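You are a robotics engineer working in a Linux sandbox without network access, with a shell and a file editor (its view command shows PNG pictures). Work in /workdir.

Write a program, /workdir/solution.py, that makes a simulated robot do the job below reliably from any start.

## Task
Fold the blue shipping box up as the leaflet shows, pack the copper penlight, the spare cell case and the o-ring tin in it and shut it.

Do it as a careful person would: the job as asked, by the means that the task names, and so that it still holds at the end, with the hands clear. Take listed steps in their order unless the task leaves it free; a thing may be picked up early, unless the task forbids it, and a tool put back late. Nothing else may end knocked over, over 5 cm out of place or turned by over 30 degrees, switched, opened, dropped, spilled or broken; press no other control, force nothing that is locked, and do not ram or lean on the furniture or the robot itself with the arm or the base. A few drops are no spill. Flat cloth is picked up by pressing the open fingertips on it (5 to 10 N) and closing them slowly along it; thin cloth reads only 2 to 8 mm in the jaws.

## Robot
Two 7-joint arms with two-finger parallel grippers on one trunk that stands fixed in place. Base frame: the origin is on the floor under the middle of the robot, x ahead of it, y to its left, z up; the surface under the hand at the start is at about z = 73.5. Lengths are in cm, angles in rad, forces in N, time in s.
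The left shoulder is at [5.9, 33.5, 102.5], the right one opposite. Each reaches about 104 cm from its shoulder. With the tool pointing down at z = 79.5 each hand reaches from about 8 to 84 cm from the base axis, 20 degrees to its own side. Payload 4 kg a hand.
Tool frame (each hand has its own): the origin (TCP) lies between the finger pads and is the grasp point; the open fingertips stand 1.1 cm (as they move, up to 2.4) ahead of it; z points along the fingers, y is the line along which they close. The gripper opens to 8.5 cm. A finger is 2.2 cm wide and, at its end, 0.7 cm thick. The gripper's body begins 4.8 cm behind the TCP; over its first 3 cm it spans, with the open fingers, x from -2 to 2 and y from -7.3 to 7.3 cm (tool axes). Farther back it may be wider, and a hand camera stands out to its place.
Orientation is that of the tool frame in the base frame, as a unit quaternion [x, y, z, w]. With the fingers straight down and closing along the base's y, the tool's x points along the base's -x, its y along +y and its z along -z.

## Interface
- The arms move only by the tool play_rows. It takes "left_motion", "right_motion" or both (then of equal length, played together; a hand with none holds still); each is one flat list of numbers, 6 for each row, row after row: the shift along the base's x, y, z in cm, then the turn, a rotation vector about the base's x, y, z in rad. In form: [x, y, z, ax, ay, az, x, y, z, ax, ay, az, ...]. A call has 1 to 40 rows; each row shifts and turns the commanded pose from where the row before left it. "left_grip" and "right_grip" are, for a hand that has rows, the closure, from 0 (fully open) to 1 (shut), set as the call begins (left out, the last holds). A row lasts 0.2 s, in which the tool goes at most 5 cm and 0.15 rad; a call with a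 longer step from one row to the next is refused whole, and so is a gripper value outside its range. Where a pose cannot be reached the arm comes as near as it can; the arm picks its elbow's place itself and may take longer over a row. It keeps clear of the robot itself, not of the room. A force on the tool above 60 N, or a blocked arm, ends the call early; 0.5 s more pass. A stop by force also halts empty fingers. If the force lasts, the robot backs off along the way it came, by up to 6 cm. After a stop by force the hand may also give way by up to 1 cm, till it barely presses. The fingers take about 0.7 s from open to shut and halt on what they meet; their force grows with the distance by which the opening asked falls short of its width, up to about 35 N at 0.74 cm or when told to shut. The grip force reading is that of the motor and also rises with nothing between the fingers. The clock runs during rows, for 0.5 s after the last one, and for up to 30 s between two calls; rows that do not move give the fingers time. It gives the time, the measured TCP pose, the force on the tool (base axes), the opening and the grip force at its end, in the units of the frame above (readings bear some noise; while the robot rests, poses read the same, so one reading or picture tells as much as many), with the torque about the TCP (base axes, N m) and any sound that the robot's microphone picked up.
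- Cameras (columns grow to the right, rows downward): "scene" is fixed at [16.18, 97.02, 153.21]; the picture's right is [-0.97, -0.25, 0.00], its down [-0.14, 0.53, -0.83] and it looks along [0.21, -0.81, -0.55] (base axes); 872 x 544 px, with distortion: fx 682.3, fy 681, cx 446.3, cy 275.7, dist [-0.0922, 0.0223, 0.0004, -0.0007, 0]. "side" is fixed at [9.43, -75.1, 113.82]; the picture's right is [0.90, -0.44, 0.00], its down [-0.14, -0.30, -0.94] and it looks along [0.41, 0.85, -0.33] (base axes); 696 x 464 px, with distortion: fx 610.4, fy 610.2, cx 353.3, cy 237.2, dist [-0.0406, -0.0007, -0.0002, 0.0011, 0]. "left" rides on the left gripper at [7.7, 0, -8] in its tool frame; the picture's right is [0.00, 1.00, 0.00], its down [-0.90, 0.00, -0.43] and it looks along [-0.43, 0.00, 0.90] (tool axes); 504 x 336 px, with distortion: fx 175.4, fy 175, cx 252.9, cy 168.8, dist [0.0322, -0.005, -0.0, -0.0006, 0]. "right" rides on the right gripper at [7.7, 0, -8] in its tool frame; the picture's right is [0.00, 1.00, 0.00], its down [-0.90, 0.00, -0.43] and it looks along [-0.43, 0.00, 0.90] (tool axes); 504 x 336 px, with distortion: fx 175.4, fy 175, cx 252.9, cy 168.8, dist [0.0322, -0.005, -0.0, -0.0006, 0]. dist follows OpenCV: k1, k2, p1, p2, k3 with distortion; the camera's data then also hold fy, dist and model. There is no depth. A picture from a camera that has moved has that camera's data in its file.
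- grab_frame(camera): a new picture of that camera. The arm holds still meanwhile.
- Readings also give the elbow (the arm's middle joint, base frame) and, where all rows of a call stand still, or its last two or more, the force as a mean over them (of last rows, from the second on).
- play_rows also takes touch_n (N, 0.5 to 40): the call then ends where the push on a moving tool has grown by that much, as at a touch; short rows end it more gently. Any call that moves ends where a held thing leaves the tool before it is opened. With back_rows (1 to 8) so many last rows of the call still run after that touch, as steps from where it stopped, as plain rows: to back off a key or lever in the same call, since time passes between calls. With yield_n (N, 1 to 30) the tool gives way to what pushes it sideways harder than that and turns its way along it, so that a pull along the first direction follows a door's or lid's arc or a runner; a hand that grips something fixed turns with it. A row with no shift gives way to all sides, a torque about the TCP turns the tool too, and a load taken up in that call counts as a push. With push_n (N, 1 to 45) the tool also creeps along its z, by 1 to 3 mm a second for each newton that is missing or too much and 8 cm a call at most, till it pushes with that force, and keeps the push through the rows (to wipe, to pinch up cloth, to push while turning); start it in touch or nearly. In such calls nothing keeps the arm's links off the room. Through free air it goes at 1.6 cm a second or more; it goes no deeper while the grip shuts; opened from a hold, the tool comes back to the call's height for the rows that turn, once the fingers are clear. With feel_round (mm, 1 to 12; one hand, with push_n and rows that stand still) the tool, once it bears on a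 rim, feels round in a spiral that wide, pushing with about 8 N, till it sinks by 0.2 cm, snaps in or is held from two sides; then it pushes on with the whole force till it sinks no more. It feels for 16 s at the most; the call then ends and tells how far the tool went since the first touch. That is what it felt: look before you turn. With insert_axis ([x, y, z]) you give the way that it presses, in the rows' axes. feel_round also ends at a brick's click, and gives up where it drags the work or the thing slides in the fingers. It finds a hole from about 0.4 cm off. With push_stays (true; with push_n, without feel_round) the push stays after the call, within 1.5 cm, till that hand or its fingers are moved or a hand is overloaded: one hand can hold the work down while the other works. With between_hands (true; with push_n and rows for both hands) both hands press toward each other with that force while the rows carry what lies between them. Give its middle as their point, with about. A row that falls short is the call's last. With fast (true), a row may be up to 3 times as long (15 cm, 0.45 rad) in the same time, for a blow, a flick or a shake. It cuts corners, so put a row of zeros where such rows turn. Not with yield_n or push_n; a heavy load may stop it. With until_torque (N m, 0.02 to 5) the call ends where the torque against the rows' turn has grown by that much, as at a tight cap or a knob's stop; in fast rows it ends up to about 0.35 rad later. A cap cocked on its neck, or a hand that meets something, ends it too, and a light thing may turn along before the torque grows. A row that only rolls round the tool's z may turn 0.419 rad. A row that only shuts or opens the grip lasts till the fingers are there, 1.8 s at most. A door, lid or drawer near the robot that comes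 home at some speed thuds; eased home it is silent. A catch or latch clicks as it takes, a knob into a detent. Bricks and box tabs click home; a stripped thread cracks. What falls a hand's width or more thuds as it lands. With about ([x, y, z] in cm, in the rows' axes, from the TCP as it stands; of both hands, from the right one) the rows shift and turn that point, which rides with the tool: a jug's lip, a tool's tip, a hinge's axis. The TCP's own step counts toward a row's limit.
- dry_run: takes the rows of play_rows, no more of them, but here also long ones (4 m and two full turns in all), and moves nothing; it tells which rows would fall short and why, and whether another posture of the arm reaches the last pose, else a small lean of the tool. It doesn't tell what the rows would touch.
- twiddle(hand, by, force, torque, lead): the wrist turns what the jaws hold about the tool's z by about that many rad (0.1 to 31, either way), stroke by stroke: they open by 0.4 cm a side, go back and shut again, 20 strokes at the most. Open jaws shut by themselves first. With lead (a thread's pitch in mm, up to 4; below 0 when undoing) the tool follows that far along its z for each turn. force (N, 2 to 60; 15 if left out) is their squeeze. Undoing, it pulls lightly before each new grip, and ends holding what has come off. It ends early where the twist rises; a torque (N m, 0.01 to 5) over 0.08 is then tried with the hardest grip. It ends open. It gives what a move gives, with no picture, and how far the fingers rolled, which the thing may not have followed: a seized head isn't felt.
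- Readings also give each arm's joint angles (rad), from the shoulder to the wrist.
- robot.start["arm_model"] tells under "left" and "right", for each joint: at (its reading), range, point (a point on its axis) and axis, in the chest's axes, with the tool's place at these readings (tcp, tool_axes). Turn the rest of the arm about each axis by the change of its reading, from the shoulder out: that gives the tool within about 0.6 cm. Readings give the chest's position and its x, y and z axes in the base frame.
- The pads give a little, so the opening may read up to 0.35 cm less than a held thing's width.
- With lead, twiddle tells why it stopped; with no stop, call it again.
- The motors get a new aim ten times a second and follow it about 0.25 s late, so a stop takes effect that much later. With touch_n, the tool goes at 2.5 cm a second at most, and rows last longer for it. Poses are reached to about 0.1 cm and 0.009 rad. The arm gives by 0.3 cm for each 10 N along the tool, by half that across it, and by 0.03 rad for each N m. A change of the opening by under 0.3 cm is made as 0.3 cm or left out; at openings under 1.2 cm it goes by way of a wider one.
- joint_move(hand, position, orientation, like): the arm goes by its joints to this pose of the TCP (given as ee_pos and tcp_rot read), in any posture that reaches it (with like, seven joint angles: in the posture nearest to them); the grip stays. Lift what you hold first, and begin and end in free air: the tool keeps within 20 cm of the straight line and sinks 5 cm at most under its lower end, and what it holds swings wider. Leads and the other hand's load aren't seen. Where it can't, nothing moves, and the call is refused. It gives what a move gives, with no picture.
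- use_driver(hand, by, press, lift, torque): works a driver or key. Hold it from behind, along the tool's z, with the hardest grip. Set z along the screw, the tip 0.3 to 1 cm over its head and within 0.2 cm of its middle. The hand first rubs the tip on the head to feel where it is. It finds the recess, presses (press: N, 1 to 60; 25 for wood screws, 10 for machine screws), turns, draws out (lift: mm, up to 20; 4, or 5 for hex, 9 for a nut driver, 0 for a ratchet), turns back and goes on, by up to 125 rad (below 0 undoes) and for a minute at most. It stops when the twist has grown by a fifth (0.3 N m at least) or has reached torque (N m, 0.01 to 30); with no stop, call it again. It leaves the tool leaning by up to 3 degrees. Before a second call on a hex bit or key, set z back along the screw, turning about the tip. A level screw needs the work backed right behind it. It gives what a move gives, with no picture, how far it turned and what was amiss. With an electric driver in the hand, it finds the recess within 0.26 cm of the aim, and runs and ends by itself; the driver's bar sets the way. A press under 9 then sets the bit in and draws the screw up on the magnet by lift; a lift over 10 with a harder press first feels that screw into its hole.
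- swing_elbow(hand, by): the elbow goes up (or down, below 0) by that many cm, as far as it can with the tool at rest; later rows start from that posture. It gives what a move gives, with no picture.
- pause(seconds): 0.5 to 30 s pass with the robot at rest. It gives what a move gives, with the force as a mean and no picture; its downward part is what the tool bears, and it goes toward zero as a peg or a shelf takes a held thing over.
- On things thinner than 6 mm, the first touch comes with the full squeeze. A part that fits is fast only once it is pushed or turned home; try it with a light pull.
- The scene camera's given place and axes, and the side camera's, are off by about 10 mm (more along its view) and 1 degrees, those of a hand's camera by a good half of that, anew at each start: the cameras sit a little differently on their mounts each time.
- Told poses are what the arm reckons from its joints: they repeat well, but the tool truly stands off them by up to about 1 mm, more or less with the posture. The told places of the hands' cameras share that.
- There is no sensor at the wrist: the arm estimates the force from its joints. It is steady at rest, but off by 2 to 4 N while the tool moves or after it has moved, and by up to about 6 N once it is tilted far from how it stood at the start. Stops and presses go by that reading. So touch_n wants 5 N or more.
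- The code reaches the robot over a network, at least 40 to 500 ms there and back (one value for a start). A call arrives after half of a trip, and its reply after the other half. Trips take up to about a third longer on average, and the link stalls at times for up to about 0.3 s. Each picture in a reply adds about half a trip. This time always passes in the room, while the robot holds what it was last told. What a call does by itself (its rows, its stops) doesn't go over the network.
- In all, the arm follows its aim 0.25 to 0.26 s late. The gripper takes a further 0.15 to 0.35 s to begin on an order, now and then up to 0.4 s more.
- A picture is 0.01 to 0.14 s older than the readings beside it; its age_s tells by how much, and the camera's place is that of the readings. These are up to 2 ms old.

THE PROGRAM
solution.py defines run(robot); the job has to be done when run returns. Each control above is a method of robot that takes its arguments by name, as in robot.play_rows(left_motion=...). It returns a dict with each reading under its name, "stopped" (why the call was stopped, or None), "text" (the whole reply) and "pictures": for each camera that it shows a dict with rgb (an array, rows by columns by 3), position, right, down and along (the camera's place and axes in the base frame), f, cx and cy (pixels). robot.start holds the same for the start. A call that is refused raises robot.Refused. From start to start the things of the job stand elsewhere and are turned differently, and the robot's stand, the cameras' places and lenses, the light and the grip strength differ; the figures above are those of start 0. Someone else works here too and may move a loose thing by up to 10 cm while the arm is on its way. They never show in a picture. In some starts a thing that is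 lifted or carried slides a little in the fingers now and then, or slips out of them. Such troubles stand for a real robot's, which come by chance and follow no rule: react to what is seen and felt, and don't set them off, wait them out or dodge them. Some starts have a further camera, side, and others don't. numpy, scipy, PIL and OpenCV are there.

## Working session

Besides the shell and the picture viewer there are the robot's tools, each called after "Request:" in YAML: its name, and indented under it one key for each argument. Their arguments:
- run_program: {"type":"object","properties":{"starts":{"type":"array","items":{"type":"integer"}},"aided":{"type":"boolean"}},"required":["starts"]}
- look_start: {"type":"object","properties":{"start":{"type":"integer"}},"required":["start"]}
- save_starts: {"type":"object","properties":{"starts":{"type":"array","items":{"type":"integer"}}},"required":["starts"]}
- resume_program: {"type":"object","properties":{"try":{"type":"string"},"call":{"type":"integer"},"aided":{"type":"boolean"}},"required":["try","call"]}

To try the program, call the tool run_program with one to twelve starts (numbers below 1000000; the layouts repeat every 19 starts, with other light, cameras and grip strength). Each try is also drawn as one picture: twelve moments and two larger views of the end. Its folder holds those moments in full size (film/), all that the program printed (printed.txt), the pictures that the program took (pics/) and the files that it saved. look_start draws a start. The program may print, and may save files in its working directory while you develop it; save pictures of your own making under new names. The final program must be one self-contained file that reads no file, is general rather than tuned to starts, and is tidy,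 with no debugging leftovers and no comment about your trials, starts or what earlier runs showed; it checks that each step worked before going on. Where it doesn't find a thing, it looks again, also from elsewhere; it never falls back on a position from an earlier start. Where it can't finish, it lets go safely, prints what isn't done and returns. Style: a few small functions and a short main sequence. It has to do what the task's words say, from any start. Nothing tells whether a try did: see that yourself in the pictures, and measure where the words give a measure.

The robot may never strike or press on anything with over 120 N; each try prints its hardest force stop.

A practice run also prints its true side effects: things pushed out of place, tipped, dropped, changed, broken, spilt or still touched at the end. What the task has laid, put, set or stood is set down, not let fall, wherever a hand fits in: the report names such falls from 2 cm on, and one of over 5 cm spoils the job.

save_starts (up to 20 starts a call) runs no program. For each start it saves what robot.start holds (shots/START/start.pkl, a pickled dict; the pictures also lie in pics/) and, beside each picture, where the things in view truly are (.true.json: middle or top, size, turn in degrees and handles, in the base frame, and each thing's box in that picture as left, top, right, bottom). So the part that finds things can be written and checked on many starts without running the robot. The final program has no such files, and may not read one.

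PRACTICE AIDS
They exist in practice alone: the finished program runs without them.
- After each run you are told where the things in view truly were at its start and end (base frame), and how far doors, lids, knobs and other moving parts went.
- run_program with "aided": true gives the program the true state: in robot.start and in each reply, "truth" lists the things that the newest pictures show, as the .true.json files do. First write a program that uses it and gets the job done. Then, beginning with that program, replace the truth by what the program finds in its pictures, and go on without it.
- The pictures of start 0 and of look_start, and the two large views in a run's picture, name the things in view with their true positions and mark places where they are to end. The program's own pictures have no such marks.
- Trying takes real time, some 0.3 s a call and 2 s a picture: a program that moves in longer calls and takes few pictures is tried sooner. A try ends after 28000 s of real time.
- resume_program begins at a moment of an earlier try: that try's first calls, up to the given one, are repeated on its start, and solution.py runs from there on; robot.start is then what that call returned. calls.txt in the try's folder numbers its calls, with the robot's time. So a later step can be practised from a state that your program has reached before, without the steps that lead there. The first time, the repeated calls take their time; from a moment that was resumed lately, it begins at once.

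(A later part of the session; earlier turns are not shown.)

```bash
cd /workdir && cat src/d_find.py && sed -n 1,270p src/e_steps.py
```

```text
# ---------------------------------------------------------------- finding things

CELL = 0.25
GRID = np.stack(np.meshgrid(np.arange(5, 90, CELL), np.arange(-60, 60, CELL), indexing='ij'), -1)

Thing = namedtuple('Thing', 'name length width height hues saturation patch slot')
THINGS = (Thing('copper penlight', 9.4, 2.0, 2.0, (5, 27), 0.5, (9.4, 2.0, 1.0), (3.25, 2.0)),
          Thing('spare cell case', 7.2, 4.0, 1.9, (105, 170), 0.28, (7.4, 4.3, 1.4), (-1.1, 3.4)),
          Thing('o-ring tin', 4.9, 4.9, 1.8, (42, 66), 0.35, (3.7, 3.7, 1.8), (-0.2, -4.9)))


def from_above(view, image, height=0):
    """An image of the view as it lies on the grid, on a level plane at some height."""
    pixels = view.project(np.dstack([GRID, np.full(GRID.shape[:2], TABLE + height)]))
    return cv2.remap(image.astype(np.float32), pixels.astype(np.float32), None, cv2.INTER_LINEAR)


def vote(views, test, height=0):
    """For each grid cell, the share of the views of it in which it passes a test."""
    total = sum(from_above(view, np.dstack([test(view) & view.known, view.known]), height) for view in views)
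    return total[..., 0] / np.maximum(total[..., 1], 1)


def footprint(bodies):
    mask = np.zeros(GRID.shape[:2], np.uint8)
    for points in bodies:
        cells = ((points[:, :2] - GRID[0, 0]) / CELL)[:, ::-1].round().astype(np.int32)
        cv2.fillConvexPoly(mask, cv2.convexHull(cells), 1)
    return mask > 0


def clearance(free):
    return cv2.distanceTransform(free.astype(np.uint8), cv2.DIST_L2, 5) * CELL


def contours(mask):
    return cv2.findContours(mask.astype(np.uint8), cv2.RETR_EXTERNAL, cv2.CHAIN_APPROX_NONE)[0]


def thing_points(thing, place):
    """The corners of a thing's outline, or points round it where it is round."""
    ring = np.arange(0, 360, 45)
    corners = np.c_[cos(ring), sin(ring)].round(6 if thing.length == thing.width else 0) * [thing.length / 2, thing.width / 2]
    return corners @ axes(place[2])[:2, :2].T + place[:2]


def plain(view):
    """Pixels of the bare grey table."""
    rgb = cv2.GaussianBlur(view.rgb, (0, 0), 1.2) + 5
    slope = np.hypot(*np.gradient(np.log(rgb.mean(2))))
    return (np.ptp(rgb, axis=2) < 0.14 * rgb.max(2)) & (slope < 0.025)


def find_thing(views, thing):
    """The thing's x, y and bearing from the patch of its colour that is nearest to it in size."""
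    def coloured(view):
        hue, saturation, value = cv2.split(cv2.cvtColor(cv2.GaussianBlur(view.rgb, (0, 0), 0.7), cv2.COLOR_RGB2HSV))
        mask = (hue > thing.hues[0]) & (hue < thing.hues[1]) & (saturation > thing.saturation) & (value > 30)
        mask = cv2.morphologyEx((mask & view.known).astype(np.uint8), cv2.MORPH_CLOSE, np.ones((5, 5)))
        for contour in contours(mask):
            if cv2.contourArea(contour) < 20000:
                cv2.fillConvexPoly(mask, cv2.convexHull(contour), 1)
        return mask > 0

    warm = vote(views, lambda view: view.rgb[..., 0] > 1.2 * view.rgb[..., 2])
    found = []
    for contour in contours(vote(views, coloured, thing.patch[2]) > 0.45):
        points = GRID[contour[:, 0, 1], contour[:, 0, 0]].astype(np.float32)
        centre, size, bearing = cv2.minAreaRect(points)
        misfit = np.abs(np.sort(size)[::-1] + CELL - thing.patch[:2]).sum() / sum(thing.patch[:2])
        if misfit < 0.25:
            ring = np.abs(clearance(~footprint([points])) - 2) < 0.7
            found.append((misfit + warm[ring].mean() / 2, *centre, bearing + 90 * (size[0] < size[1])))
    return np.array(min(found)[1:]) if found and min(found)[0] < 0.35 else None


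def search_blank(views):
    """The flat blank's rough pose, wherever it lies on the table."""
    seen = vote(views, lambda view: view.blue) - vote(views, lambda view: ~view.blue)
    centre, found = np.array(GRID.shape[:2]) // 2, []
    for heading in range(0, 360, 4):
        card = footprint(card_points([*GRID[tuple(centre)], heading], {}))
        pattern = 2.0 * card - (clearance(~card) < 1.5)
        score = cv2.filter2D(seen[::2, ::2], -1, pattern[::2, ::2], borderType=cv2.BORDER_CONSTANT)
        found.append((score.max(), *GRID[::2, ::2].reshape(-1, 2)[score.argmax()], heading))
    return np.array(max(found)[1:])


def free_table(views, bodies):
    """The stretch of bare table on which the bodies lie, with their own places counted as bare."""
    share = np.maximum(vote(views, plain), clearance(~footprint(bodies)) < 2)
    bare = ~ndimage.binary_propagation(ndimage.binary_opening(share < 0.4), mask=share < 0.9)
    bare = clearance(clearance(bare) < 4) < 4
    labels = ndimage.label(bare)[0]
    return labels == np.median(labels[footprint(bodies[:1])])


# ---------------------------------------------------------------- looking

def survey(rig):
    """Find the blank, true up both hand cameras on its outline, and map the things and the free table."""
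    def shape(values):
        rig.arms[0].mount[:], rig.arms[1].mount[:] = values[3:9], values[9:]
        return card_points(values[:3], {})

    for across in (-3, 15, -20):
        rig.set_frame((46, across, 90), 1)
        for arm in rig.arms:
            rig.place_arm(arm, P(arm.side * 17, 6, 29, 90))
        views = rig.look()
        for x, y, z, roll in ((17, 0, 19, 90), (14, -8, 29, 180)):
            rig.move({arm: arm.route(P(arm.side * x, y, z, 90 + arm.side * roll), z) for arm in rig.arms})
            views += rig.look()
        values, met = fit_outline(views, shape, np.r_[search_blank(views), [0] * 12], [10, 10, 30] + [1] * 12)
        if met > 0.8:
            break
        shape(np.zeros(15))
    else:
        raise Failed('the flat box was not found')
    card = shape(values)
    rig.set_frame(values[:3], 1 if sin(values[2]) > 0 else -1)
    for thing in THINGS:
        seek(rig, thing, views)
    rig.free = free_table(views, card + [thing_points(*item) for item in rig.places.items()])


def observe(rig, *arms):
    """Take pictures and follow any thing that has been moved."""
    views = rig.look(*arms)
    for thing, before in rig.places.items():
        place = find_thing(views, thing)
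        if place is not None and np.hypot(*(place - before)[:2]) < 13:
            rig.places[thing] = place
    return views


def stand_back(rig):
    """Lift both hands to where their cameras overlook the card."""
    rig.move({arm: [arm.raised(20), rig.above(rig.middle() + [0, 15 * arm.side], 20, arm.at[3])] for arm in rig.arms})


def locate(rig, views):
    """Fit the card's pose and its folds; tells whether its outline was met."""
    names = list(rig.angles)
    start = [*rig.pose, *rig.angles.values()]
    values, met = fit_outline(views, lambda v: rig.card(v[:3], zip(names, v[3:])), start, [3, 3, 9] + [5] * len(names))
    if met > 0.7:
        rig.set_frame(values[:3])
        rig.angles.update(zip(names, values[3:]))
    return met > 0.7


def inspect(rig, expected=()):
    """Stand back and measure the card, trying all angles for the folds just worked on."""
    def match(**trial):
        return sum(view.match(rig.card(**trial)) for view in views)

    for _ in range(3):
        stand_back(rig)
        views = observe(rig)
        rig.angles.update(expected)
        for name, angle in dict(expected).items():
            rig.angles[name] = max(range(0, angle + 21, 5), key=lambda trial: match(changes={name: trial}) - abs(trial - angle) / 3)
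        if locate(rig, views):
            return
        rig.angles.update(expected)
        rig.set_frame(fmin(lambda pose: -match(pose=pose), rig.pose, xtol=0.2, ftol=50, disp=False,
                           initial_simplex=rig.pose + np.eye(4, 3) * [5, 5, 15]))
    raise Failed('the box does not look as it should')


def make_room(rig, arm, spot):
    """Send the other hand well to its own side of a place where this one is to work."""
    idle = rig.other(arm)
    if (idle.aim[0][1] - spot[1]) * idle.side < 25:
        idle.move(idle.raised(20), rig.above((44, spot[1] + 28 * idle.side), 22, idle.at[3]))


def overlook(rig, arm, spot, height):
    """Bring the open hand's camera over a place on the table and look."""
    make_room(rig, arm, spot)
    arm.approach(*arm.route(rig.above((spot[0] - 3, spot[1]), height, rig.ahead()), height), width=6.5)
    return rig.look(arm)


def seek(rig, thing, views):
    """Find a thing in the views, or else look for it all over the table."""
    place = find_thing(views, thing)
    for x, y in ((42, 12), (42, -12), (56, -24), (30, -12), (30, 12), (56, 24)):
        if place is None:
            stand_back(rig)
            place = find_thing(overlook(rig, rig.arms[y < 0], (x, y), 28), thing)
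    if place is None:
        raise Failed(f'the {thing.name} was not found')
    rig.places[thing] = place


# ---------------------------------------------------------------- handling the things

def others(rig, thing):
    return [thing_points(other, place) for other, place in rig.places.items() if other is not thing]


def grasp_pose(rig, arm, thing, any_way=False):
    """A grip across the thing's middle, with fingers and camera away from what stands near."""
    free = rig.free & ~footprint(others(rig, thing) + standing(rig.card()))
    room = clearance(free) - clearance(~free)

    def cost(pose):
        tcp, rotation = arm.to_base(pose)
        probes = tcp + rotation.apply([(0, 4, 0), (0, -4, 0), (0, 6.5, 0), (0, -6.5, 0), (9, 0, 0)])
        crowding = np.maximum(2 - sample(room, (probes[:, 1::-1] - GRID[0, 0, ::-1]) / CELL), 0).sum()
        twist = abs(wrap(pose[3] - arm.middle()))
        return crowding + twist / 60 + 100 * (twist > 150)

    place = rig.places[thing]
    along = rig.mirror * (place[2] - rig.pose[2])
    turns = range(0, 360, 15 if any_way or thing.length == thing.width else 180)
    return min((rig.above(place, GRIP_HEIGHT, along + extra) for extra in turns), key=cost)


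def holds(arm, thing):
    return abs(arm.read('width') - thing.width) < 0.8


def let_go(arm, width):
    arm.move(width=width, wait=4)
    arm.move(arm.raised(12))


def pick_up(rig, thing):
    """Come over a thing till it is seen under the hand, and take it; gives the arm."""
    for _ in range(6):
        place = rig.places[thing]
        arm = max(rig.arms, key=lambda arm: (arm.reaches(place), arm.side * (place[1] - rig.middle()[1])))
        make_room(rig, arm, place)
        pose = grasp_pose(rig, arm, thing)
        arm.approach(*arm.route(pose, 20), at_height(pose, 9), width=thing.width + 2.2)
        seek(rig, thing, observe(rig, arm))
        pose = grasp_pose(rig, arm, thing)
        if np.hypot(*(pose - arm.at)[:2]) > 2 or arm.at[2] > 10:
            continue
        pose[3] = arm.at[3] + (wrap(pose[3] - arm.at[3], 180) if thing.length > thing.width else 0)
        arm.move(at_height(pose, 5.5), pose, step=1.8)
        arm.move(width=thing.width, grip=1, wait=4)
        arm.move(arm.raised(GRIP_HEIGHT + 1.5))
        if holds(arm, thing):
            return arm
        arm.move(arm.raised(12), width=thing.width + 2.2)
    raise Failed(f'the {thing.name} could not be picked up')


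def set_down(arm, floor=0):
    arm.approach(at_height(arm.at, floor + GRIP_HEIGHT + 1), step=1.5)
    arm.move(at_height(arm.at, floor + GRIP_HEIGHT - 0.15), step=0.5)
    let_go(arm, float(arm.read('width')) + 0.9)


def carry(rig, arm, thing, path, floor=0):
    """Take the held thing along a path and set it down at its end; if the way is barred, it is put back."""
    done = [arm.raised(path[0][2])]
    try:
        for pose in path:
            if holds(arm, thing):
                arm.move(done[-1], pose)
                done.append(pose)
    except Failed:
        arm.move(*reversed(done))
        set_down(arm)
        raise
    if not holds(arm, thing):
        arm.move(arm.raised(20), width=6.5)
        seek(rig, thing, rig.look(arm))
        raise Failed(f'the {thing.name} slipped out')
    set_down(arm, floor)


# ---------------------------------------------------------------- arranging the table

def sideways_path(rig):
    """The card's poses on its way to lie across the robot's front, amid the free table."""
    sweepable = rig.free | (np.cumsum(rig.free, axis=0) == 0) & rig.free.any(0)
    score = (10 * np.minimum(clearance(sweepable), 24) + 5 * np.minimum(clearance(rig.free), 16.5)
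             + ndimage.distance_transform_edt(sweepable, (1.5 * CELL, CELL)) - 0.3 * np.abs(GRID[..., 0] - 44))
    start = np.r_[rig.middle(), rig.pose[2]]
    centred = np.r_[GRID.reshape(-1, 2)[np.where(rig.free, score, 0).argmax()], start[2]]
    turned = centred + [0, 0, wrap(90 * rig.mirror - start[2])]
    path = np.vstack([np.linspace(a, b, int(np.linalg.norm((b - a) / [1.2, 1.2, 4.5])) + 2)[1:]
                      for a, b in ((start, centred), (centred, turned))])
    return path - rig.offset() * np.c_[cos(path[:, 2]), sin(path[:, 2]), 0 * path[:, 2]]


def work_area(rig):
    """Where the card will sweep and where the fingers work round it."""
    def lane(pose, xs, ys):
        return np.array([(x, y) for x in xs for y in ys]) @ axes(pose[2], rig.mirror)[:2, :2].T + pose[:2]

    path = sideways_path(rig)
    swept = footprint([points for pose in [rig.pose, *path] for points in rig.card(pose)])
    middle = rig.offset()
    lanes = [lane(path[-1], (middle + 5, middle + 10), (-17, 17)), lane(path[-1], (middle, middle + 21), (-4, 4))]
    if not rig.locked():
        lanes += [lane(rig.pose, (-4, 4), (-18, 0)), lane(path[-1], (-13, 13), (-18, 18)), lane(path[-1], (-21, 0), (-6, 6))]
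    return (clearance(~swept) < 1.2) | footprint(lanes)


def in_the_way(rig):
    area = work_area(rig)
    return [thing for thing in THINGS if (footprint([thing_points(thing, rig.places[thing])]) & area).any()
            and not (rig.locked() and packed(rig, thing))]


def put_aside(rig, thing):
    """Set a thing down on the nearest roomy place outside the work area."""
    room = clearance(rig.free & ~work_area(rig) & (clearance(~footprint(others(rig, thing))) > 2))
    arm = pick_up(rig, thing)
    score = np.minimum(room, thing.length / 2 + 2.5) - 0.03 * np.linalg.norm(GRID - rig.places[thing][:2], axis=2)
    spot = GRID.reshape(-1, 2)[(score + 9 * arm.reaches(GRID)).argmax()]
    make_room(rig, arm, spot)
    rig.places[thing][:2] = spot
    carry(rig, arm, thing, [at_height(grasp_pose(rig, arm, thing, any_way=True), GRIP_HEIGHT + 3)])
    seek(rig, thing, rig.look(arm))


def side_arm(rig, s):
    """The arm that works on a side wall."""
    return rig.front if (cos(rig.pose[2]) > -0.15) == (s == FAR) else rig.back


def slide_card(rig, path):
    """Take the card by its standing side and slide it through a row of poses."""
    def grip(z):
        return P(0, -9.3, z, 0 if arm is rig.front else 180)

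    arm = side_arm(rig, FAR)
    make_room(rig, arm, path[-1])
    arm.approach(*arm.route(grip(7), 10), grip(7), width=4.5)
    check_place(rig, arm)
    arm.move(grip(2.2))
    arm.move(width=CARD, grip=1, wait=4)
    plan = []
    for pose in path:
        rig.set_frame(pose)
        plan.append(arm.to_base(grip(2.35)))
    try:
        rig.play({arm: plan})
    finally:
        rig.set_frame(rig.pose)
        let_go(arm, 4.5)


def arrange(rig):
    """Keep the work area clear, and the card, once it has a side to be taken by, in the middle of it."""
    for _ in range(9):
        things, path = in_the_way(rig), sideways_path(rig)
        if things:
            put_aside(rig, things[0])
        elif len(path) > 5 and rig.angles.get(('side', FAR), 0) > 60:
            slide_card(rig, path)
            inspect(rig)
        else:
            return
    raise Failed('there is no room to work')
```

```bash
cd /workdir && sed -n 271,560p src/e_steps.py; cat src/z_dev.py; cat mk.sh res.py lg.sh sm.sh dev.py m.py
```

```text
def check_place(rig, arm):
    """See from above that the card is still where it was."""
    view, card = observe(rig, arm)[0], rig.card()
    met = np.abs(view.misses(np.vstack(card)[view.outline(card)])) < 3
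    if met.sum() < 0.6 * met.size:
        raise Failed('the box has moved')


# ---------------------------------------------------------------- folding

def pressing(x, y, camera, lean, top=CARD):
    """The shut fingers on the card, leaning away from the other hand."""
    return P(x, y, top, camera, lean, (FINGER * cos(camera), FINGER * sin(camera)))


def begin(rig, arm, start, press, depth=1.7):
    """See from above that the card is still in place; then one hand goes to its start and the other holds the card."""
    holder = rig.other(arm)
    for each in rig.arms:
        each.set_fingers(0)
    rig.move({arm: arm.route(start, 12), holder: holder.route(press, 12)})
    check_place(rig, arm)
    if in_the_way(rig):
        raise Failed('something lies in the way')
    rig.move({arm: [start], holder: [at_height(press, press[2] + 1.2)]}, wait=1)
    for each in rig.arms:
        each.aim = each.measured()
    # A pressing arm shoves away from its shoulder; make it lean against the working hand instead.
    shoulder = rig.to_work(np.r_[holder.shoulder, 0])
    brace = 0.3 * depth * unit(shoulder[:2] - press[:2]) + 0.3 * unit(start[:2] - press[:2])
    holder.move(press, press + P(*brace, -depth, 0), step=0.7)
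    if holder.force()[2] < 10:
        raise Failed('the holding hand found nothing to press on')


class Hinge:
    """Poses of a shut hand whose fingers' narrow side faces a crease from outside."""

    def __init__(self, x, y, bearing):
        self.point, self.bearing = np.array([x, y]), bearing
        self.outward = np.array([cos(bearing), sin(bearing)])

    def at(self, out, z, lean=0):
        return P(*self.point + out * self.outward, z, self.bearing, lean * self.outward, -FINGER * self.outward)

    def arc(self, angle, radius, lean=0):
        return self.at(radius * cos(angle), radius * sin(angle), lean)

    def against(self, angle, radius, lean=0):
        """Touching the outer face of the panel as it stands at an angle."""
        return self.at(radius * cos(angle) + CARD / 2 * sin(angle), 0.2 + radius * sin(angle) - CARD / 2 * cos(angle), lean)


def lift_edge(arm, hinge, length):
    """Press on a flat panel's edge, so that friction takes it up along its arc."""
    arm.move(hinge.at(length + 0.8, -0.15), hinge.at(length - 0.9, -0.15), step=0.5)
    arm.move(*[hinge.arc(angle, length - np.interp(angle, (0, 15, 40, 60), (0.95, 1.1, 1.1, 0.8)))
               for angle in (0, 2, 5, 9, 15, 22, 30, 40, 50, 60)])


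def crease(rig, arm, press, hinge, length, over, seconds=3, lean=0):
    """Lift a panel and bend it well past its angle, since it springs back."""
    def pose(angle):
        return hinge.against(angle, length - 1.2, np.interp(angle, (60, 120), (0, lean)))

    begin(rig, arm, hinge.at(length + 0.9, 0.6), press)
    lift_edge(arm, hinge, length)
    arm.move(*map(pose, np.linspace(75, over, 7)), wait=5 * seconds)
    arm.move(*map(pose, np.linspace(over - 20, 60, 5)), hinge.at(length - 1, length))


def fold_side(rig, s):
    arm = side_arm(rig, s)
    holder = rig.other(arm)
    camera = holder.middle() + np.clip(wrap(-90 * s - holder.middle()), -145, 145)
    crease(rig, arm, pressing(0, -3 * s, camera, (0, -20 * s)), Hinge(0, 9.15 * s, 90 * s), 4.85, 141, 6)


def fold_ear(rig, s, e):
    def pose(angle, radius, z):
        along, inward = radius * cos(angle), radius * sin(angle)
        corner = (-0.8 * e * sin(angle), -FINGER * s * np.clip(2 * cos(angle), -1, 1))
        return P(e * (5.83 + along), s * (9.5 - inward), z, 90 * s, (0, 8 * s), corner)

    arm = rig.back if e > 0 else rig.front
    begin(rig, arm, pose(-30, 5.6, 0.9), pressing(-9 * e, 0, 90 + 90 * e, (-15 * e, 0)), 1.1)
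    arm.move(pose(0, 4.6, 0.9), pose(25, 4.5, 0.9), pose(50, 4.3, 1.2), pose(75, 4.2, 1.8), pose(100, 4.2, 1.8),
             pose(125, 4.2, 1.6), pose(145, 4.2, 1.3), pose(160, 4.2, 1.3), step=1.2, wait=8)
    arm.move(pose(130, 4.2, 1.8), pose(100, 4.2, 2), pose(60, 4.2, 2), step=1.5)


def crease_inner_wall(rig):
    crease(rig, rig.front, pressing(-7.7, 0, 0, (28, 0)), Hinge(-10.95, 0, 180), 5.35, 132, 5, lean=20)


ROLL = ((-7.2, 3.9, 3, 42), (-6.9, 3.9, 4.4, 42), (-6.7, 2.4, 4.4, 42), (-6.5, 1.5, 3.9, 42),
        (-6.5, 1.4, 3.1, 38), (-6.5, 1.8, 2.3, 26), (-6.45, 2, 1.6, 12))


def raise_front_wall(rig):
    """Stand the front wall up in the half open fingers and roll the inner wall over the ears."""
    arm, hinge = rig.front, Hinge(-6.15, 0, 180)

    def fork(x, z, width, lean=-42):
        return P(x, -2.5, z, -90, (lean, -10), (-width / 2, 0))

    begin(rig, arm, hinge.at(9, 0.6), pressing(4.3, 1, 90, (15, 15)))
    arm.move(hinge.at(5.9, 0.2), step=1)
    lift_edge(arm, hinge, 5.0)
    arm.move(hinge.against(75, 3.6), hinge.against(85, 3.6), hinge.against(60, 3.8), hinge.at(6, 4), hinge.at(9, 10))
    arm.approach(*arm.route(fork(-14, 3, 1.5), 10), fork(-14, 3, 1.5), fork(-12, 2, 1.5), width=1.5)
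    arm.move(*[fork(-6.15 - 5 * cos(angle) - np.interp(angle, (36, 80), (1, 0)), 5 * sin(angle) - 0.95, 1.5)
               for angle in (36, 50, 60, 70, 78)], step=0.8)
    try:
        for x, z, width, lean in ROLL:
            arm.move(fork(x, z, width, -lean), width=width, step=0.3, wait=1)
        lock_tabs(rig)
    finally:
        let_go(arm, 3)


def lock_tabs(rig):
    """Pinch the double wall and press on its top till the tabs click into the floor."""
    def pinch(x):
        return P(x, -2.5, 1.5, -90, (0, -10))

    def press(z):
        return P(-5.5, 4, z, 90, (0, 12), (0, FINGER))

    rig.front.move(pinch(-5.8), width=0.8, step=0.5, wait=4)
    rig.back.approach(rig.back.raised(9), press(9), press(6.5))
    for z in (4.2, 3.7, 3.3):
        if not rig.locked():
            rig.back.move(press(z), step=0.3, wait=3)
    rig.back.move(press(9))
    if not rig.locked():
        raise Failed('the tabs did not click')
    rig.angles.update({'top': 78, 'inner': 101, ('side', NEAR): 89, ('side', FAR): 89})
    rig.front.move(pinch(-5.8 - SHIFT), step=1.2)
    rig.set_frame([*rig.to_base(np.array([-SHIFT, 0, 0]))[:2], rig.pose[2]])


def fold_wing(rig, s):
    crease(rig, rig.back, pressing(14, -2 * s, 180, (-20, 0)), Hinge(17.8, 8.68 * s, 90 * s), 4.1, 165)


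def fold_flap(rig):
    crease(rig, rig.back, pressing(14, 0, 180, (-20, 0)), Hinge(22.27, 0, 0), 4.05, 150)


def steady(rig, start):
    """Hold the tray by the top of its front wall."""
    begin(rig, rig.back, start, Hinge(-5.6, 0, 180).at(0, 5.3, 25), 1)


def raise_back_wall(rig):
    """Lift the lid by its end, reach under it and push the back wall upright."""
    arm, lid, wall = rig.back, Hinge(10.95, 0, 0), Hinge(6.3, 0, 0)
    steady(rig, lid.at(13.7, 0.6))
    arm.move(lid.at(12.35, -0.1), lid.at(10.45, -0.1), step=0.5)
    arm.move(*[lid.arc(angle, 10.4) for angle in (5, 12, 20, 30, 40)], lid.arc(50, 10.6), lid.arc(60, 10.7), step=1.2)
    arm.move(lid.arc(50, 11.5), lid.arc(30, 13), lid.arc(15, 11, 45), step=2)
    arm.move(*[lid.arc(angle, 8.8, 45) for angle in (18, 30, 45, 55, 66)], lid.arc(62, 2, 45), step=1.2)
    arm.move(*[wall.arc(*stage) for stage in ((30, 4.9, 45), (45, 4.5, 45), (60, 4.2, 40), (75, 4, 35), (92, 3.8, 30))],
             step=0.8, wait=15)
    arm.move(wall.at(5.7, 3, 45), wall.at(13.7, 6, 45), wall.at(14, 10), step=1.5)


# ---------------------------------------------------------------- packing and shutting

def way_round(rig, arm):
    """Waypoints that lead the hand, as it stands, past the open lid."""
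    (x, y), camera = arm.at[:2], arm.at[3]
    for side in (np.sign(y), -np.sign(y)):
        lane = side * max(16, 10.5 - 10 * side * sin(camera))
        path = [P(along, lane, CARRY_HEIGHT, camera) for along in (22, 12, 2) if along < x - 3]
        if x < 22 or all(arm.reaches(rig.to_base(pose[:3])) for pose in path):
            break
    return path


def packed(rig, thing):
    """Whether a thing lies in the tray, clear of where the lid's wings and flap go."""
    points = thing_points(thing, rig.places[thing])
    x, y, _ = rig.to_work(np.c_[points, 0 * points[:, 0]]).T
    return x.min() > -4.6 and x.max() < 5.9 and np.abs(y).max() < 8.4


def pack(rig, thing):
    """Set a thing down on its place in the box and see what lies in there."""
    arm = pick_up(rig, thing)
    make_room(rig, arm, rig.pose)
    carry(rig, arm, thing, [*way_round(rig, arm), P(*thing.slot, CARRY_HEIGHT, -90)], CARD)
    views = overlook(rig, arm, rig.to_base(np.array([-1, 0, 0])), 14)
    for each in THINGS:
        if each is thing or packed(rig, each):
            seek(rig, each, views)


def shut(rig):
    """Swing the lid over, tuck its flap in behind the front wall and press it home."""
    def lid(wall, angle):
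        slope = wall + angle
        x = 6.15 + 4.8 * cos(wall) + 9.8 * cos(slope) + CARD / 2 * sin(slope)
        z = CARD / 2 + 4.8 * sin(wall) + 9.8 * sin(slope) - CARD / 2 * cos(slope)
        return Hinge(0, 0, 0).at(x, z, np.interp(slope, (60, 110), (35, 20)))

    def flap(x, z):
        return Hinge(0, 0, 180).at(-x, z, 30)

    steady(rig, Hinge(0, 0, 0).at(21, 11, 35))
    rig.back.move(lid(30, 18))
    rig.back.move(*[lid(*stage) for stage in ((45, 25), (60, 35), (80, 40), (86, 50), (86, 60), (86, 68))], step=1.2)
    rig.front.move(flap(-5.8, 5.7), flap(-7.5, 5.9), flap(-7.3, 7.2), flap(-6, 6.9), flap(-4.35, 6.3), step=0.7)
    rig.back.move(lid(87, 73), step=0.6)
    rig.front.move(flap(-4.8, 6.1), step=0.6)
    rig.back.move(lid(88, 80), step=0.6)
    rig.front.move(flap(-9, 6.2), step=1)
    rig.back.move(lid(90, 85), lid(90, 90), lid(90, 94), step=0.5, wait=10)


def is_shut(rig):
    return rig.angles['back'] > 80 and rig.angles['back'] + rig.angles['lid'] > 174


# ---------------------------------------------------------------- the job

def attempt(rig, what, step, good, expected=()):
    """Do a step and look at the outcome, up to four times."""
    for _ in range(4):
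        try:
            step()
        except Failed as trouble:
            print(f'{what}: {trouble}')
            inspect(rig, expected)
            continue
        inspect(rig, expected)
        if good():
            return
    raise Failed(f'could not {what}')


def fold(rig, what, step, expected, least):
    """Make a fold; it has worked when the first of the expected angles stays above the least."""
    def work():
        arrange(rig)
        step(rig)

    attempt(rig, what, work, lambda: rig.angles[next(iter(expected))] > least, expected)


def fold_up(rig):
    for s in (FAR, NEAR):
        fold(rig, 'fold a side up', partial(fold_side, s=s), {('side', s): 82}, 70)
    for e in (-1, 1):
        for s in (NEAR, FAR):
            fold(rig, 'fold an ear in', partial(fold_ear, s=s, e=e), {('ear', s, e): 90}, 65)
    fold(rig, 'crease the inner wall', crease_inner_wall, {'inner': 72}, 50)
    fold(rig, 'lock the front wall', raise_front_wall, {'front': 90}, 78)
    for s in (NEAR, FAR):
        fold(rig, 'fold a lid wing', partial(fold_wing, s=s), {('wing', s): 92}, 86)
    fold(rig, 'fold the lid flap', fold_flap, {'flap': 80}, 68)
    fold(rig, 'raise the back wall', raise_back_wall, {'back': 44, 'lid': 24}, 30)


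def run(robot):
    rig = Rig(robot)
    try:
        survey(rig)
        fold_up(rig)
        for thing in THINGS * 2:
            if not packed(rig, thing):
                attempt(rig, f'pack the {thing.name}', partial(pack, rig, thing), partial(packed, rig, thing))
        attempt(rig, 'shut the lid', partial(shut, rig), partial(is_shut, rig), {'back': 88, 'lid': 92})
    except (Failed, robot.Refused) as trouble:
        print(f'The box is not packed and shut: {trouble}')
        with suppress(Failed, robot.Refused):
            rig.move({arm: [arm.raised(20)] for arm in rig.arms})


# ================= DEV LAYER
import pickle, traceback, sys
np.set_printoptions(precision=2,suppress=True,linewidth=200)
def log(*a):
    with open('log.txt','a') as f: f.write(' '.join(map(str,a))+'\n')
def fmt(v,n=2): return ','.join(f'{x:.{n}f}' for x in v)
class Spy:
    def __init__(s,robot): s.r=robot; s.start=robot.start; s.Refused=robot.Refused; s.n=0; s.T={}; s.shown={}; s.rig=None; s.shots=[]; s.upd(robot.start)
    def upd(s,o):
        s.fresh={t['name'].replace('blue shipping box','').strip() or 'box':t for t in o.get('truth',[])}; s.T.update(s.fresh)
    def names(s):
        m=getattr(s.rig,'mirror',1); N={'front wall':'front','wall top':'top','inner wall':'inner','back wall':'back','lid':'lid','lid flap':'flap'}
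        for w,k in (('left',m),('right',-m)): N.update({f'{w} side':('side',k),f'{w} front ear':('ear',k,-1),f'{w} back ear':('ear',k,1),f'{w} lid wing':('wing',k)})
        return N
    def state(s):
        out=[]; b=s.fresh.get('box'); g=s.rig
        if b and hasattr(g,'pose'):
            d=g.to_work(np.array(b['centre'])); dy=g.mirror*wrap(b['yaw']+90-g.pose[2])
            now=np.r_[d[:2],dy/5,b['tilt']/5]
            if np.abs(now-s.shown.get('box',9)).max()>.14: out.append(f"box {fmt(d[:2],1)} {dy:.0f}"+(f" tilt{b['tilt']}" if b['tilt'] else '')); s.shown['box']=now
        for k,v in s.names().items():
            if k in s.fresh and abs(s.fresh[k]['now']-s.shown.get(k,0))>1.9: out.append(f"{short(v)}={s.fresh[k]['now']:.0f}"); s.shown[k]=s.fresh[k]['now']
        return '| '+' '.join(out)
    def __getattr__(s,name):
        def call(**kw):
            o=getattr(s.r,name)(**kw); s.n+=1; s.upd(o); g=s.rig
            st=[f for f in traceback.extract_stack() if f.name not in('call','play','move','approach','look','<listcomp>','<lambda>','pause','place_arm')][-1]
            t=f'[{s.n}] {o.get("time",0):.0f}s {st.name}'
            if name=='grab_frame':
                t+=' look '+kw['camera'][0]
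                if hasattr(g,'pose'):
                    s.shots.append(dict(n=s.n,cam=kw['camera'],truth=dict(s.T),fresh=list(s.fresh),pose=g.pose,mirror=g.mirror,angles=dict(g.angles),mounts={a.name:a.mount.copy() for a in g.arms},widths=[a.width for a in g.arms],stack=[f.name for f in traceback.extract_stack()][-7:]))
                    pickle.dump(s.shots,open('shots.pkl','wb'))
            else:
                old=g.reply; g.reply=o
                for a in g.arms:
                    if a.name+'_motion' in kw or kw.get('hand')==a.name:
                        p,R=a.measured(); pw,Rw=a.to_base(a.at); loc=Rw.inv().apply(g.to_base(a.at[:3])-pw); loc[2]=tip(a.read('width'))
                        t+=f" {'b' if a is g.back else 'f'}:{fmt(g.to_work(p+R.apply(loc)))} F {fmt(a.force(),0)} w{a.read('width'):.1f}"
                        j=a.read('joint angles')
                        if (np.abs(j)>[2.85,2,2.85,2.35,2.85,1.9,2.85]).any() or j[3]<.4 or name=='joint_move': t+=' J '+fmt(j)
                    elif np.abs(a.force()).max()>6: t+=f' (oth {fmt(a.force(),0)})'
                g.reply=old
            for key in o:
                if not key.startswith(('left_','right_','chest','left joints','right joints','stopped in','stops so')) and (not key.startswith('hardest') or o[key]!=s.shown.get(key) and not s.shown.update({key:o[key]})) and key not in('text','time','truth','pictures') and o[key]: t+=f' !! {key}: {o[key]}'
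            log(t,s.state())
            return o
        return call
_init=Rig.__init__
def _new(self,robot): robot.rig=self; _init(self,robot)
Rig.__init__=_new
def short(v):
    if isinstance(v,str): return {'front':'FW','top':'TOP','inner':'IW','back':'BW','lid':'LID','flap':'FLAP'}[v]
    return ('n' if v[1]>0 else 'f')+{'side':'S','wing':'W','ear':'E'}[v[0]]+('' if len(v)<3 else 'b' if v[2]>0 else 'f')
def dev(main):
    def wrapped(robot):
        try: main(Spy(robot))
        except SystemError as e: log("END",e)
        except Exception: log(traceback.format_exc()[-900:])
    return wrapped
_fit=fit_outline
def fit_outline(*a):
    v,q=_fit(*a); log('   fit',fmt(v[:3]),fmt(v[3:],2 if len(a[0])>2 else 0),f'met {q:.2f}'); return v,q
_find=find_thing
def find_thing(views,thing,*a):
    p=_find(views,thing,*a); t=SPY[0].T.get(thing.name,{})
    if sys._getframe(1).f_code.co_name!='observe' or p is not None and np.hypot(*(p-SPY[0].rig.places[thing])[:2])>1: log('   find',thing.name,None if p is None else fmt(p),'true',t.get('centre'),t.get('yaw',0)+90,t.get('tilt'))
    return p
_locate=locate
def locate(rig,views):
    ok=_locate(rig,views); names=list(rig.angles); s=rig.robot; N={v:k for k,v in s.names().items()}; b=s.T.get('box')
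    if b: log('   err',fmt(rig.to_work(np.array(b['centre']))[:2]),f"{wrap(b['yaw']+90-rig.pose[2]):.1f}",*[f"{short(n)} {rig.angles[n]:.0f}/{s.T.get(N[n],{}).get('now',-1):.0f}" for n in names if n in names[-1:] or abs(rig.angles[n]-s.T.get(N[n],{}).get('now',rig.angles[n]))>8])
    else: log('   angles',fmt(rig.pose),*[f"{short(n)} {rig.angles[n]:.0f}" for n in names[-2:]])
    return ok
SPY=[]
def print(*a): log('PRINT',*a)
def dev(main):
    def wrapped(robot):
        SPY[:]=[Spy(robot)]
        try: main(SPY[0])
        except SystemError as e: log("END",e)
        except Exception: log(traceback.format_exc()[-900:])
    return wrapped
import zlib,base64
STEP=[0]; RESUME=None; STOP=99; TRIES=[9]
_attempt=attempt; _survey=survey; _inspect=inspect
def survey(rig):
    if RESUME is None: return _survey(rig)
    S=pickle.loads(zlib.decompress(base64.b64decode(RESUME)))
    rig.angles,rig.free,rig.heard=S['angles'],S['free'],S['heard']; rig.places=dict(zip(THINGS,S['places']))
    for a,m,w in zip(rig.arms,S['mounts'],S['widths']): a.mount[:]=m; a.width=w
    rig.angles={k:(v if v<110 else 75) for k,v in rig.angles.items()}
    rig.set_frame(S['pose'],S['mirror']); rig.skip=S['step']; rig.robot.n=S['n']
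def attempt(rig,what,step,*a,**k):
    STEP[0]+=1
    if STEP[0]<getattr(rig,'skip',0): return
    if STEP[0]>STOP: raise SystemError('stop')
    log(f'== step {STEP[0]} call {rig.robot.n}',what)
    S=dict(step=STEP[0],n=rig.robot.n,angles=rig.angles,free=rig.free,heard=rig.heard,places=[rig.places[t] for t in THINGS],mounts=[a.mount for a in rig.arms],widths=[a.width for a in rig.arms],pose=rig.pose,mirror=rig.mirror)
    open(f'state{STEP[0]}.txt','w').write(base64.b64encode(zlib.compress(pickle.dumps(S))).decode())
    n=[0]
    def counted():
        n[0]+=1
        if n[0]>TRIES[0]: raise SystemError('no more tries')
        step()
    return _attempt(rig,what,counted,*a,**k)
#!/bin/bash
# mk.sh [main-file]: dev build
cat /workdir/src/[a-z]_*.py ${1:-/dev/null} > /workdir/solution.py; echo 'run=dev(run)' >> /workdir/solution.py; python3 -c "import sys; sys.path.insert(0,'/workdir'); import solution"
# res.py rundir step [stop] [tries]: build solution.py resuming at that step
import sys,pickle,zlib,base64,os
t=open(f'/workdir/runs/{sys.argv[1]}/state{sys.argv[2]}.txt').read(); S=pickle.loads(zlib.decompress(base64.b64decode(t)))
extra=open('/workdir/extra.py').read() if len(sys.argv)>5 else ''
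open('/workdir/m.py','w').write(f'RESUME="{t}"\nSTOP={sys.argv[3] if len(sys.argv)>3 else 99}\nTRIES[0]={sys.argv[4] if len(sys.argv)>4 else 9}\n'+extra)
os.system('/workdir/mk.sh /workdir/m.py'); print('resume',sys.argv[1],'call',S['n'])
#!/bin/bash
d=${1:+/workdir/runs/$1}; grep -v ' look [lr] | $\|stand_back.*| $\|begin.*| $' ${d:-$(/workdir/last.sh)}/log.txt | sed 's/ w0.0//g; s/^   fit .* met/   met/' | cut -c1-${2:-260}
#!/bin/bash
# summary of the last N runs
for d in $(/workdir/last.sh ${1:-1}); do echo "#### $d"; awk '/^== step/{step=$0;next} /PRINT|END|Error|Traceback|!! |line [0-9]/{if($0~/heard: click, click \|/)next; if(step){print step;step=""} print}' $d/log.txt | sed 's/ w0.0//g; s/; the commanded pose is now the measured one//; s/(the readings are from after the stop)//' | cut -c1-${2:-250}; grep -o '^\[[0-9]*\] [1-9][0-9]*s' $d/log.txt | tail -1; done
import sys,glob,json,time,os
src=''.join(open(f).read() for f in sorted(glob.glob('/workdir/src/[a-y]_*.py')))
exec(compile(src,'core','exec'))
from vis import load
np.set_printoptions(precision=2,suppress=True,linewidth=200)
def truth0(s):
    T={}
    for f in glob.glob(f'/workdir/shots/{s%19}/pics/*.true.json'):
        for t in json.load(open(f))['things']: T[t['name']]=t
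    return T
def overlay(v,bodies,sc=2):
    im=cv2.resize(v.data['rgb'],None,fx=sc,fy=sc,interpolation=cv2.INTER_CUBIC)
    k=cv2.resize(v.known.astype(np.uint8),None,fx=sc,fy=sc)==0
    im[k]=im[k]*.7+np.array([50,0,0])
    d=cv2.resize(v.distance,im.shape[1::-1])<0
    cs,_=cv2.findContours(d.astype(np.uint8),cv2.RETR_LIST,cv2.CHAIN_APPROX_NONE); cv2.drawContours(im,cs,-1,(255,255,0),1)
    c=v.outline(bodies); P=np.vstack(bodies)
    for p,m in zip(v.project(P[c]),v.misses(P[c])):
        cv2.circle(im,tuple((((p+.5)*sc-.5)*8).astype(int).tolist()),12,(0,255,0) if abs(m)<1.5 else (255,0,0),-1,cv2.LINE_AA,3)
    return im
def show(ims,cols=2):
    ims=list(ims)
    while len(ims)%cols: ims.append(ims[0]*0)
    cv2.imwrite('/tmp/m.png',np.vstack([np.hstack(ims[i:i+cols]) for i in range(0,len(ims),cols)])[:,:,::-1])
def fingers(pic,w):
    C=np.array([pic[k] for k in ('right','down','along')]).T
    Rt=C@np.array([[0,1,0],[-.903,0,-.43],[-.43,0,.903]]); place=pic['position']-Rt@[7.7,0,-8]; half=w/2
    return [place+np.array([(x, side * (half + y), tip(2 * half) + z) for x in (-1.6, 1.6) for y in (-0.5, 1.6) for z in (0.4, -4)])@Rt.T for side in (1,-1)]
def sub(f,a,b):
    f='/workdir/src/'+[x for x in os.listdir('/workdir/src') if x.startswith(f+'_')][0]; s=open(f).read(); assert s.count(a)==1,(f,a,s.count(a)); open(f,'w').write(s.replace(a,b))
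import pickle
def run_shots(run):
    """list of (shot, picture) of a run"""
    d=f'/workdir/runs/{run}'; S=pickle.load(open(d+'/shots.pkl','rb')); F=sorted(glob.glob(d+'/pics/*.png'))
    F=[f for f in F if not os.path.basename(f).startswith('000_')][-len(S):]
    return [(s,load(f[:-4])) for s,f in zip(S,F)]
def view_of(s,p):
    return View(p,s['mounts'][s['cam']].copy(),fingers(p,float(s['widths'][s['cam']=='right'])))
def true_state(s):
    m=s['mirror']; T=s['truth']; N={'front wall':'front','wall top':'top','inner wall':'inner','back wall':'back','lid':'lid','lid flap':'flap'}
    for w,k in (('left',m),('right',-m)): N.update({f'{w} side':('side',k),f'{w} front ear':('ear',k,-1),f'{w} back ear':('ear',k,1),f'{w} lid wing':('wing',k)})
    b=T['box']; return np.array([*b['centre'][:2],b['yaw']+90]),{v:T[k]['now'] for k,v in N.items() if k in T}
TRIES[0]=2
```

```bash
cd /workdir && ./lg.sh 048_start27 200 | sed -n 1,140p; cat t4.py; cat last.sh
```

```text
[1] 1s survey b:17.00,6.02,29.01 F 1,-1,-0 w8.5 J -0.15,0.32,-0.88,1.63,0.26,1.31,2.37 | box 4.2,10.0 -93
[2] 3s survey f:-16.96,5.98,29.04 F -0,1,0 w8.5 J -0.36,0.26,-0.92,1.70,0.21,1.28,2.55 | 
[5] 7s survey b:16.99,0.02,18.99 F -0,-0,1 w8.5 f:-17.04,0.06,18.94 F 0,1,-0 w8.5 | 
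[8] 12s survey b:14.01,-8.01,29.08 F 1,-1,-3 w8.5 f:-14.05,-7.95,28.92 F -0,3,1 w8.5 | 
   met 1.00
   find copper penlight 52.08,26.65,63.43 true [51.9, 26.6, 74.5] 62.0 0
   find spare cell case 53.61,-16.60,139.40 true [53.7, -16.6, 74.4] 141.0 0
   find o-ring tin 25.75,-17.38,45.00 true [25.7, -17.3, 74.4] -23.0 0
== step 1 call 10 fold a side up
[11] 19s pick_up f:14.64,-26.37,9.07 F 3,-1,-0 w4.2 | box -0.1,-0.2 0
   find copper penlight 52.06,26.65,61.39 true [51.9, 26.6, 74.5] 62.0 0
[13] 21s pick_up f:14.71,-26.30,0.64 F 1,-1,-1 w4.2 | 
[14] 24s pick_up f:14.75,-26.33,0.63 F 1,-2,1 w2.3 | 
[15] 25s pick_up f:14.77,-26.37,2.02 F 2,-1,-3 w2.3 | 
[16] 27s carry f:18.64,-27.58,3.45 F 1,-2,-1 w2.3 | 
[17] 29s set_down f:18.70,-27.59,1.56 F 1,-2,-0 w2.3 | 
[18] 30s set_down f:18.60,-27.66,0.63 F 1,-1,3 w2.3 | 
[19] 32s let_go f:18.54,-27.67,0.40 F 2,-1,1 w3.2 | 
[20] 33s let_go f:18.49,-27.61,12.05 F 0,-2,-3 w3.2 | 
   find copper penlight 56.19,27.67,122.47 true [56.1, 27.7, 74.5] 122.0 0
[22] 37s pick_up b:18.24,16.90,8.92 F -1,-1,0 w6.2 | 
   find spare cell case 53.75,-16.62,141.34 true [53.7, -16.6, 74.4] 141.0 0
[24] 39s pick_up b:18.50,16.83,0.60 F 0,1,1 w6.2 | 
[25] 41s pick_up b:18.50,16.76,0.72 F -1,0,3 w4.0 | 
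[26] 42s pick_up b:18.44,16.75,2.15 F -0,1,-0 w4.0 | 
[27] 46s carry b:22.67,20.42,3.67 F -1,0,0 w4.0 | 
[28] 47s set_down b:22.73,20.51,1.66 F -1,-1,1 w4.0 | 
[29] 48s set_down b:22.65,20.41,0.74 F -0,1,5 w4.0 | 
[30] 50s let_go b:22.59,20.42,0.45 F -1,1,1 w4.9 | 
[31] 52s let_go b:22.62,20.43,12.04 F -1,0,1 w4.9 | 
   find spare cell case None true [57.7, -20.5, 74.4] 247.0 0
[34] 58s overlook f:2.32,-11.06,27.98 F 2,-0,-1 w6.5 | 
   find spare cell case 56.50,-20.38,90.00 true [57.7, -20.5, 74.4] 247.0 0
   find copper penlight 56.49,27.28,122.91 true [56.1, 27.7, 74.5] 122.0 0
[40] 68s lift_edge f:0.01,-13.99,-0.03 F 1,-17,8 (oth -6,3,36) | 
[41] 71s lift_edge f:0.01,-12.12,3.83 F -2,-16,11 (oth -3,5,37) | fS=54
[42] 73s crease f:0.56,-9.06,4.26 F 1,-2,-0 (oth -2,3,9) !! stopped: stopped in row 5 (left hand): the arm was blocked (forearm on the other arm); the commanded pose is now the measured one !! hardest
PRINT fold a side up: stopped in row 5 (left hand): the arm was blocked (forearm on the other arm); the commanded pose is now the measured one
[43] 76s stand_back f:4.11,-14.94,19.93 F 2,-2,0 b:5.72,14.72,20.03 F -2,-0,1 !! hardest press of base, trunk or arm so far: 47 N | box -0.0,2.2 -2 fS=47
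   find spare cell case 57.70,-20.46,66.04 true [57.7, -20.5, 74.4] 247.0 0
   met 0.99
   err -0.05,-0.09 -0.2 fS 50/47
[46] 82s pick_up b:-9.87,15.94,9.00 F 0,-1,1 w7.1 J 0.60,0.28,-0.07,2.38,0.03,0.49,-0.18 !! hardest press of base, trunk or arm so far: 47 N | box -0.1,-0.1 0
   find o-ring tin 25.70,-17.40,26.57 true [25.7, -17.3, 74.4] -23.0 0
[48] 84s pick_up b:-10.13,16.30,0.61 F -0,0,0 w7.1 J 0.66,0.56,-0.01,2.50,0.08,0.08,-0.22 !! hardest press of base, trunk or arm so far: 47 N | 
[49] 86s pick_up b:-10.09,16.28,0.61 F -1,1,0 w4.8 J 0.66,0.55,-0.01,2.50,0.08,0.09,-0.22 !! hardest press of base, trunk or arm so far: 47 N | 
[50] 87s pick_up b:-10.09,16.25,2.10 F -0,-1,-0 w4.8 J 0.65,0.49,-0.02,2.49,0.07,0.16,-0.22 !! hardest press of base, trunk or arm so far: 47 N | 
[51] 88s carry b:-10.01,19.92,3.65 F -1,0,1 w4.8 J 0.46,0.41,-0.09,2.53,0.19,0.20,-0.01 !! hardest press of base, trunk or arm so far: 47 N | 
[52] 92s set_down b:-10.03,19.88,1.66 F -1,1,1 w4.8 J -0.02,0.65,-0.77,2.53,1.33,0.45,-1.22 !! hardest press of base, trunk or arm so far: 47 N | 
[53] 93s set_down b:-10.00,19.88,0.60 F -2,1,5 w4.8 J -0.18,0.89,-1.09,2.53,1.48,0.76,-1.41 !! hardest press of base, trunk or arm so far: 47 N | 
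[54] 95s let_go b:-9.99,19.84,0.41 F 0,-0,1 w5.8 J -0.20,0.95,-1.14,2.53,1.50,0.84,-1.44 !! hardest press of base, trunk or arm so far: 47 N | 
[55] 96s let_go b:-10.02,19.83,11.99 F -1,-1,-1 w5.8 J -0.53,0.71,-1.61,2.39,0.89,1.01,-0.95 !! hardest press of base, trunk or arm so far: 47 N | 
   find o-ring tin 25.88,-21.12,90.00 true [25.9, -21.0, 74.4] -12.0 0
[61] 107s lift_edge f:-0.06,-13.10,-0.04 F 1,-5,3 (oth -3,4,38) !! hardest press of base, trunk or arm so far: 47 N | 
[62] 109s lift_edge f:-0.08,-11.15,3.62 F 0,-3,-2 (oth -3,4,38) !! hardest press of base, trunk or arm so far: 47 N | fS=68
[63] 117s crease f:-0.06,-6.49,2.76 F -0,-5,3 (oth -3,4,38) !! hardest press of base, trunk or arm so far: 47 N | fS=138 fEf=-6 fEb=-6
[64] 119s crease f:-0.11,-12.94,4.97 F 1,-1,-1 (oth -3,4,38) !! hardest press of base, trunk or arm so far: 47 N | fS=80 fEf=-1 fEb=-1
   met 0.99
   err -0.09,-0.00 -0.3 fS 81/80
== step 2 call 67 fold a side up
[68] 125s make_room b:8.30,18.02,22.09 F -1,0,-0 !! hardest press of base, trunk or arm so far: 47 N | 
[69] 128s slide_card f:-0.05,-9.31,7.05 F 1,-2,1 w4.5 !! hardest press of base, trunk or arm so far: 47 N | 
[71] 130s slide_card f:-0.09,-9.34,2.17 F 0,-1,1 w4.5 !! hardest press of base, trunk or arm so far: 47 N | 
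[72] 132s slide_card f:0.02,-9.30,2.26 F -0,-1,2 w0.3 !! hardest press of base, trunk or arm so far: 47 N | fS=90
[73] 137s slide_card f:0.10,-9.25,2.34 F -2,-3,-0 w0.3 !! hardest press of base, trunk or arm so far: 47 N | 
[74] 139s let_go f:0.11,-9.26,2.38 F -1,-3,1 w4.5 !! hardest press of base, trunk or arm so far: 47 N | fS=80
[75] 140s let_go f:0.05,-9.31,12.01 F -1,-1,0 w4.5 !! hardest press of base, trunk or arm so far: 47 N | 
   met 1.00
   err -0.14,0.07 0.0 fS 82/80
[79] 151s begin f:0.04,-2.98,12.00 F -2,-0,1 b:-0.01,14.86,12.01 F -2,1,-1 !! hardest press of base, trunk or arm so far: 47 N | box -0.1,0.1 -0
   find spare cell case 55.88,-22.45,132.27 true [57.7, -20.5, 74.4] 247.0 0
[83] 156s lift_edge (oth -2,-6,31) b:0.04,14.01,-0.02 F 3,15,2 !! hardest press of base, trunk or arm so far: 47 N | 
[84] 159s lift_edge (oth -2,-7,31) b:0.01,11.49,3.62 F -0,6,3 !! hardest press of base, trunk or arm so far: 47 N | nS=62
[85] 167s crease (oth -2,-6,31) b:0.03,6.49,2.77 F 1,4,4 !! hardest press of base, trunk or arm so far: 47 N | nS=137 nEf=-5 nEb=-5
[86] 169s crease (oth -2,-6,31) b:0.03,13.04,4.87 F 0,1,-0 !! hardest press of base, trunk or arm so far: 47 N | nS=80 nEf=-1 nEb=-1
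   find spare cell case 57.53,-20.55,66.80 true [57.7, -20.5, 74.4] 247.0 0
   met 0.99
   err -0.10,0.08 -0.1 nS 81/80
== step 3 call 89 fold an ear in
PRINT fold an ear in: left hand out of reach, approached as far as the arm can
   met 1.00
   err -0.10,0.11 -0.1 nEf -0/-1
PRINT fold an ear in: left hand out of reach, approached as far as the arm can
   met 0.99
   err -0.11,0.10 -0.1 nEf -0/-1
END no more tries
from dev import *
import pickle
ims=[]
class R: start=pickle.load(open('shots/0/start.pkl','rb'))
for d in sys.argv[1:]:
    s=int(d.split('start')[1]); T=truth0(s); b=T['blue shipping box']; pose=np.array([*b['centre'][:2],b['yaw']+90])
    mounts={'left':np.zeros(6),'right':np.zeros(6)}
    V=[View(load(f[:-4]),mounts[f.split('_')[-1][:-4]],fingers(load(f[:-4]),8.5)) for f in [f for f in sorted(glob.glob(f'{d}/pics/*.png')) if '000_' not in f][:6]]
    def shape(v):
        mounts['left'][:]=v[3:9]; mounts['right'][:]=v[9:]; return card_points(v[:3],{})
    v,q=fit_outline(V,shape,np.r_[search_card(V,{},1),np.zeros(12)],np.r_[10,10,30,[1,1,1,1,1,1]*2]); B=shape(v)
    line=f'{s} {wrap(v[:3]-pose)} q{q:.2f}'
    for th in THINGS:
        p=find_thing(V,th); tt=T[th.name]
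        line+=f' | {None if p is None else wrap(p-[*tt["centre"][:2],tt["yaw"]+90],180)}'
        if p is not None: B.append(thing_points(th,p))
    rig=Rig(R); rig.set_frame(v[:3],1 if sin(v[2])>0 else -1); rig.free=free=free_table(V,B)
    path=sideways_path(rig); print(line,path[-1])
    swept = footprint([points for pose in [rig.pose, *path] for points in rig.card(pose)])
    area=(clearance(~swept) < 1) | (clearance(~footprint(rig.card(path[-1]))) < 4)
    tot=sum(from_above(w,np.dstack([w.rgb*w.known[...,None],w.known])) for w in V); im=tot[...,:3]/np.maximum(tot[...,3:],1)
    room=clearance(free&~area); im[room>3.5]*=[1.3,1.3,.7]; im[room>5]*=[1,.6,.6]
    im=np.clip(im,0,255).astype(np.uint8)
    for m,c in ((free,(0,255,0)),(area,(255,0,0)),(footprint(rig.card(path[-1])),(255,255,255))): cv2.drawContours(im,cv2.findContours(m.astype(np.uint8),cv2.RETR_LIST,cv2.CHAIN_APPROX_NONE)[0],-1,c,1)
    ims.append(im[::-1,::-1][20:-20,60:-50])
show(ims,4)
#!/bin/bash
ls -d /workdir/runs/* | tail -${1:-1}
```

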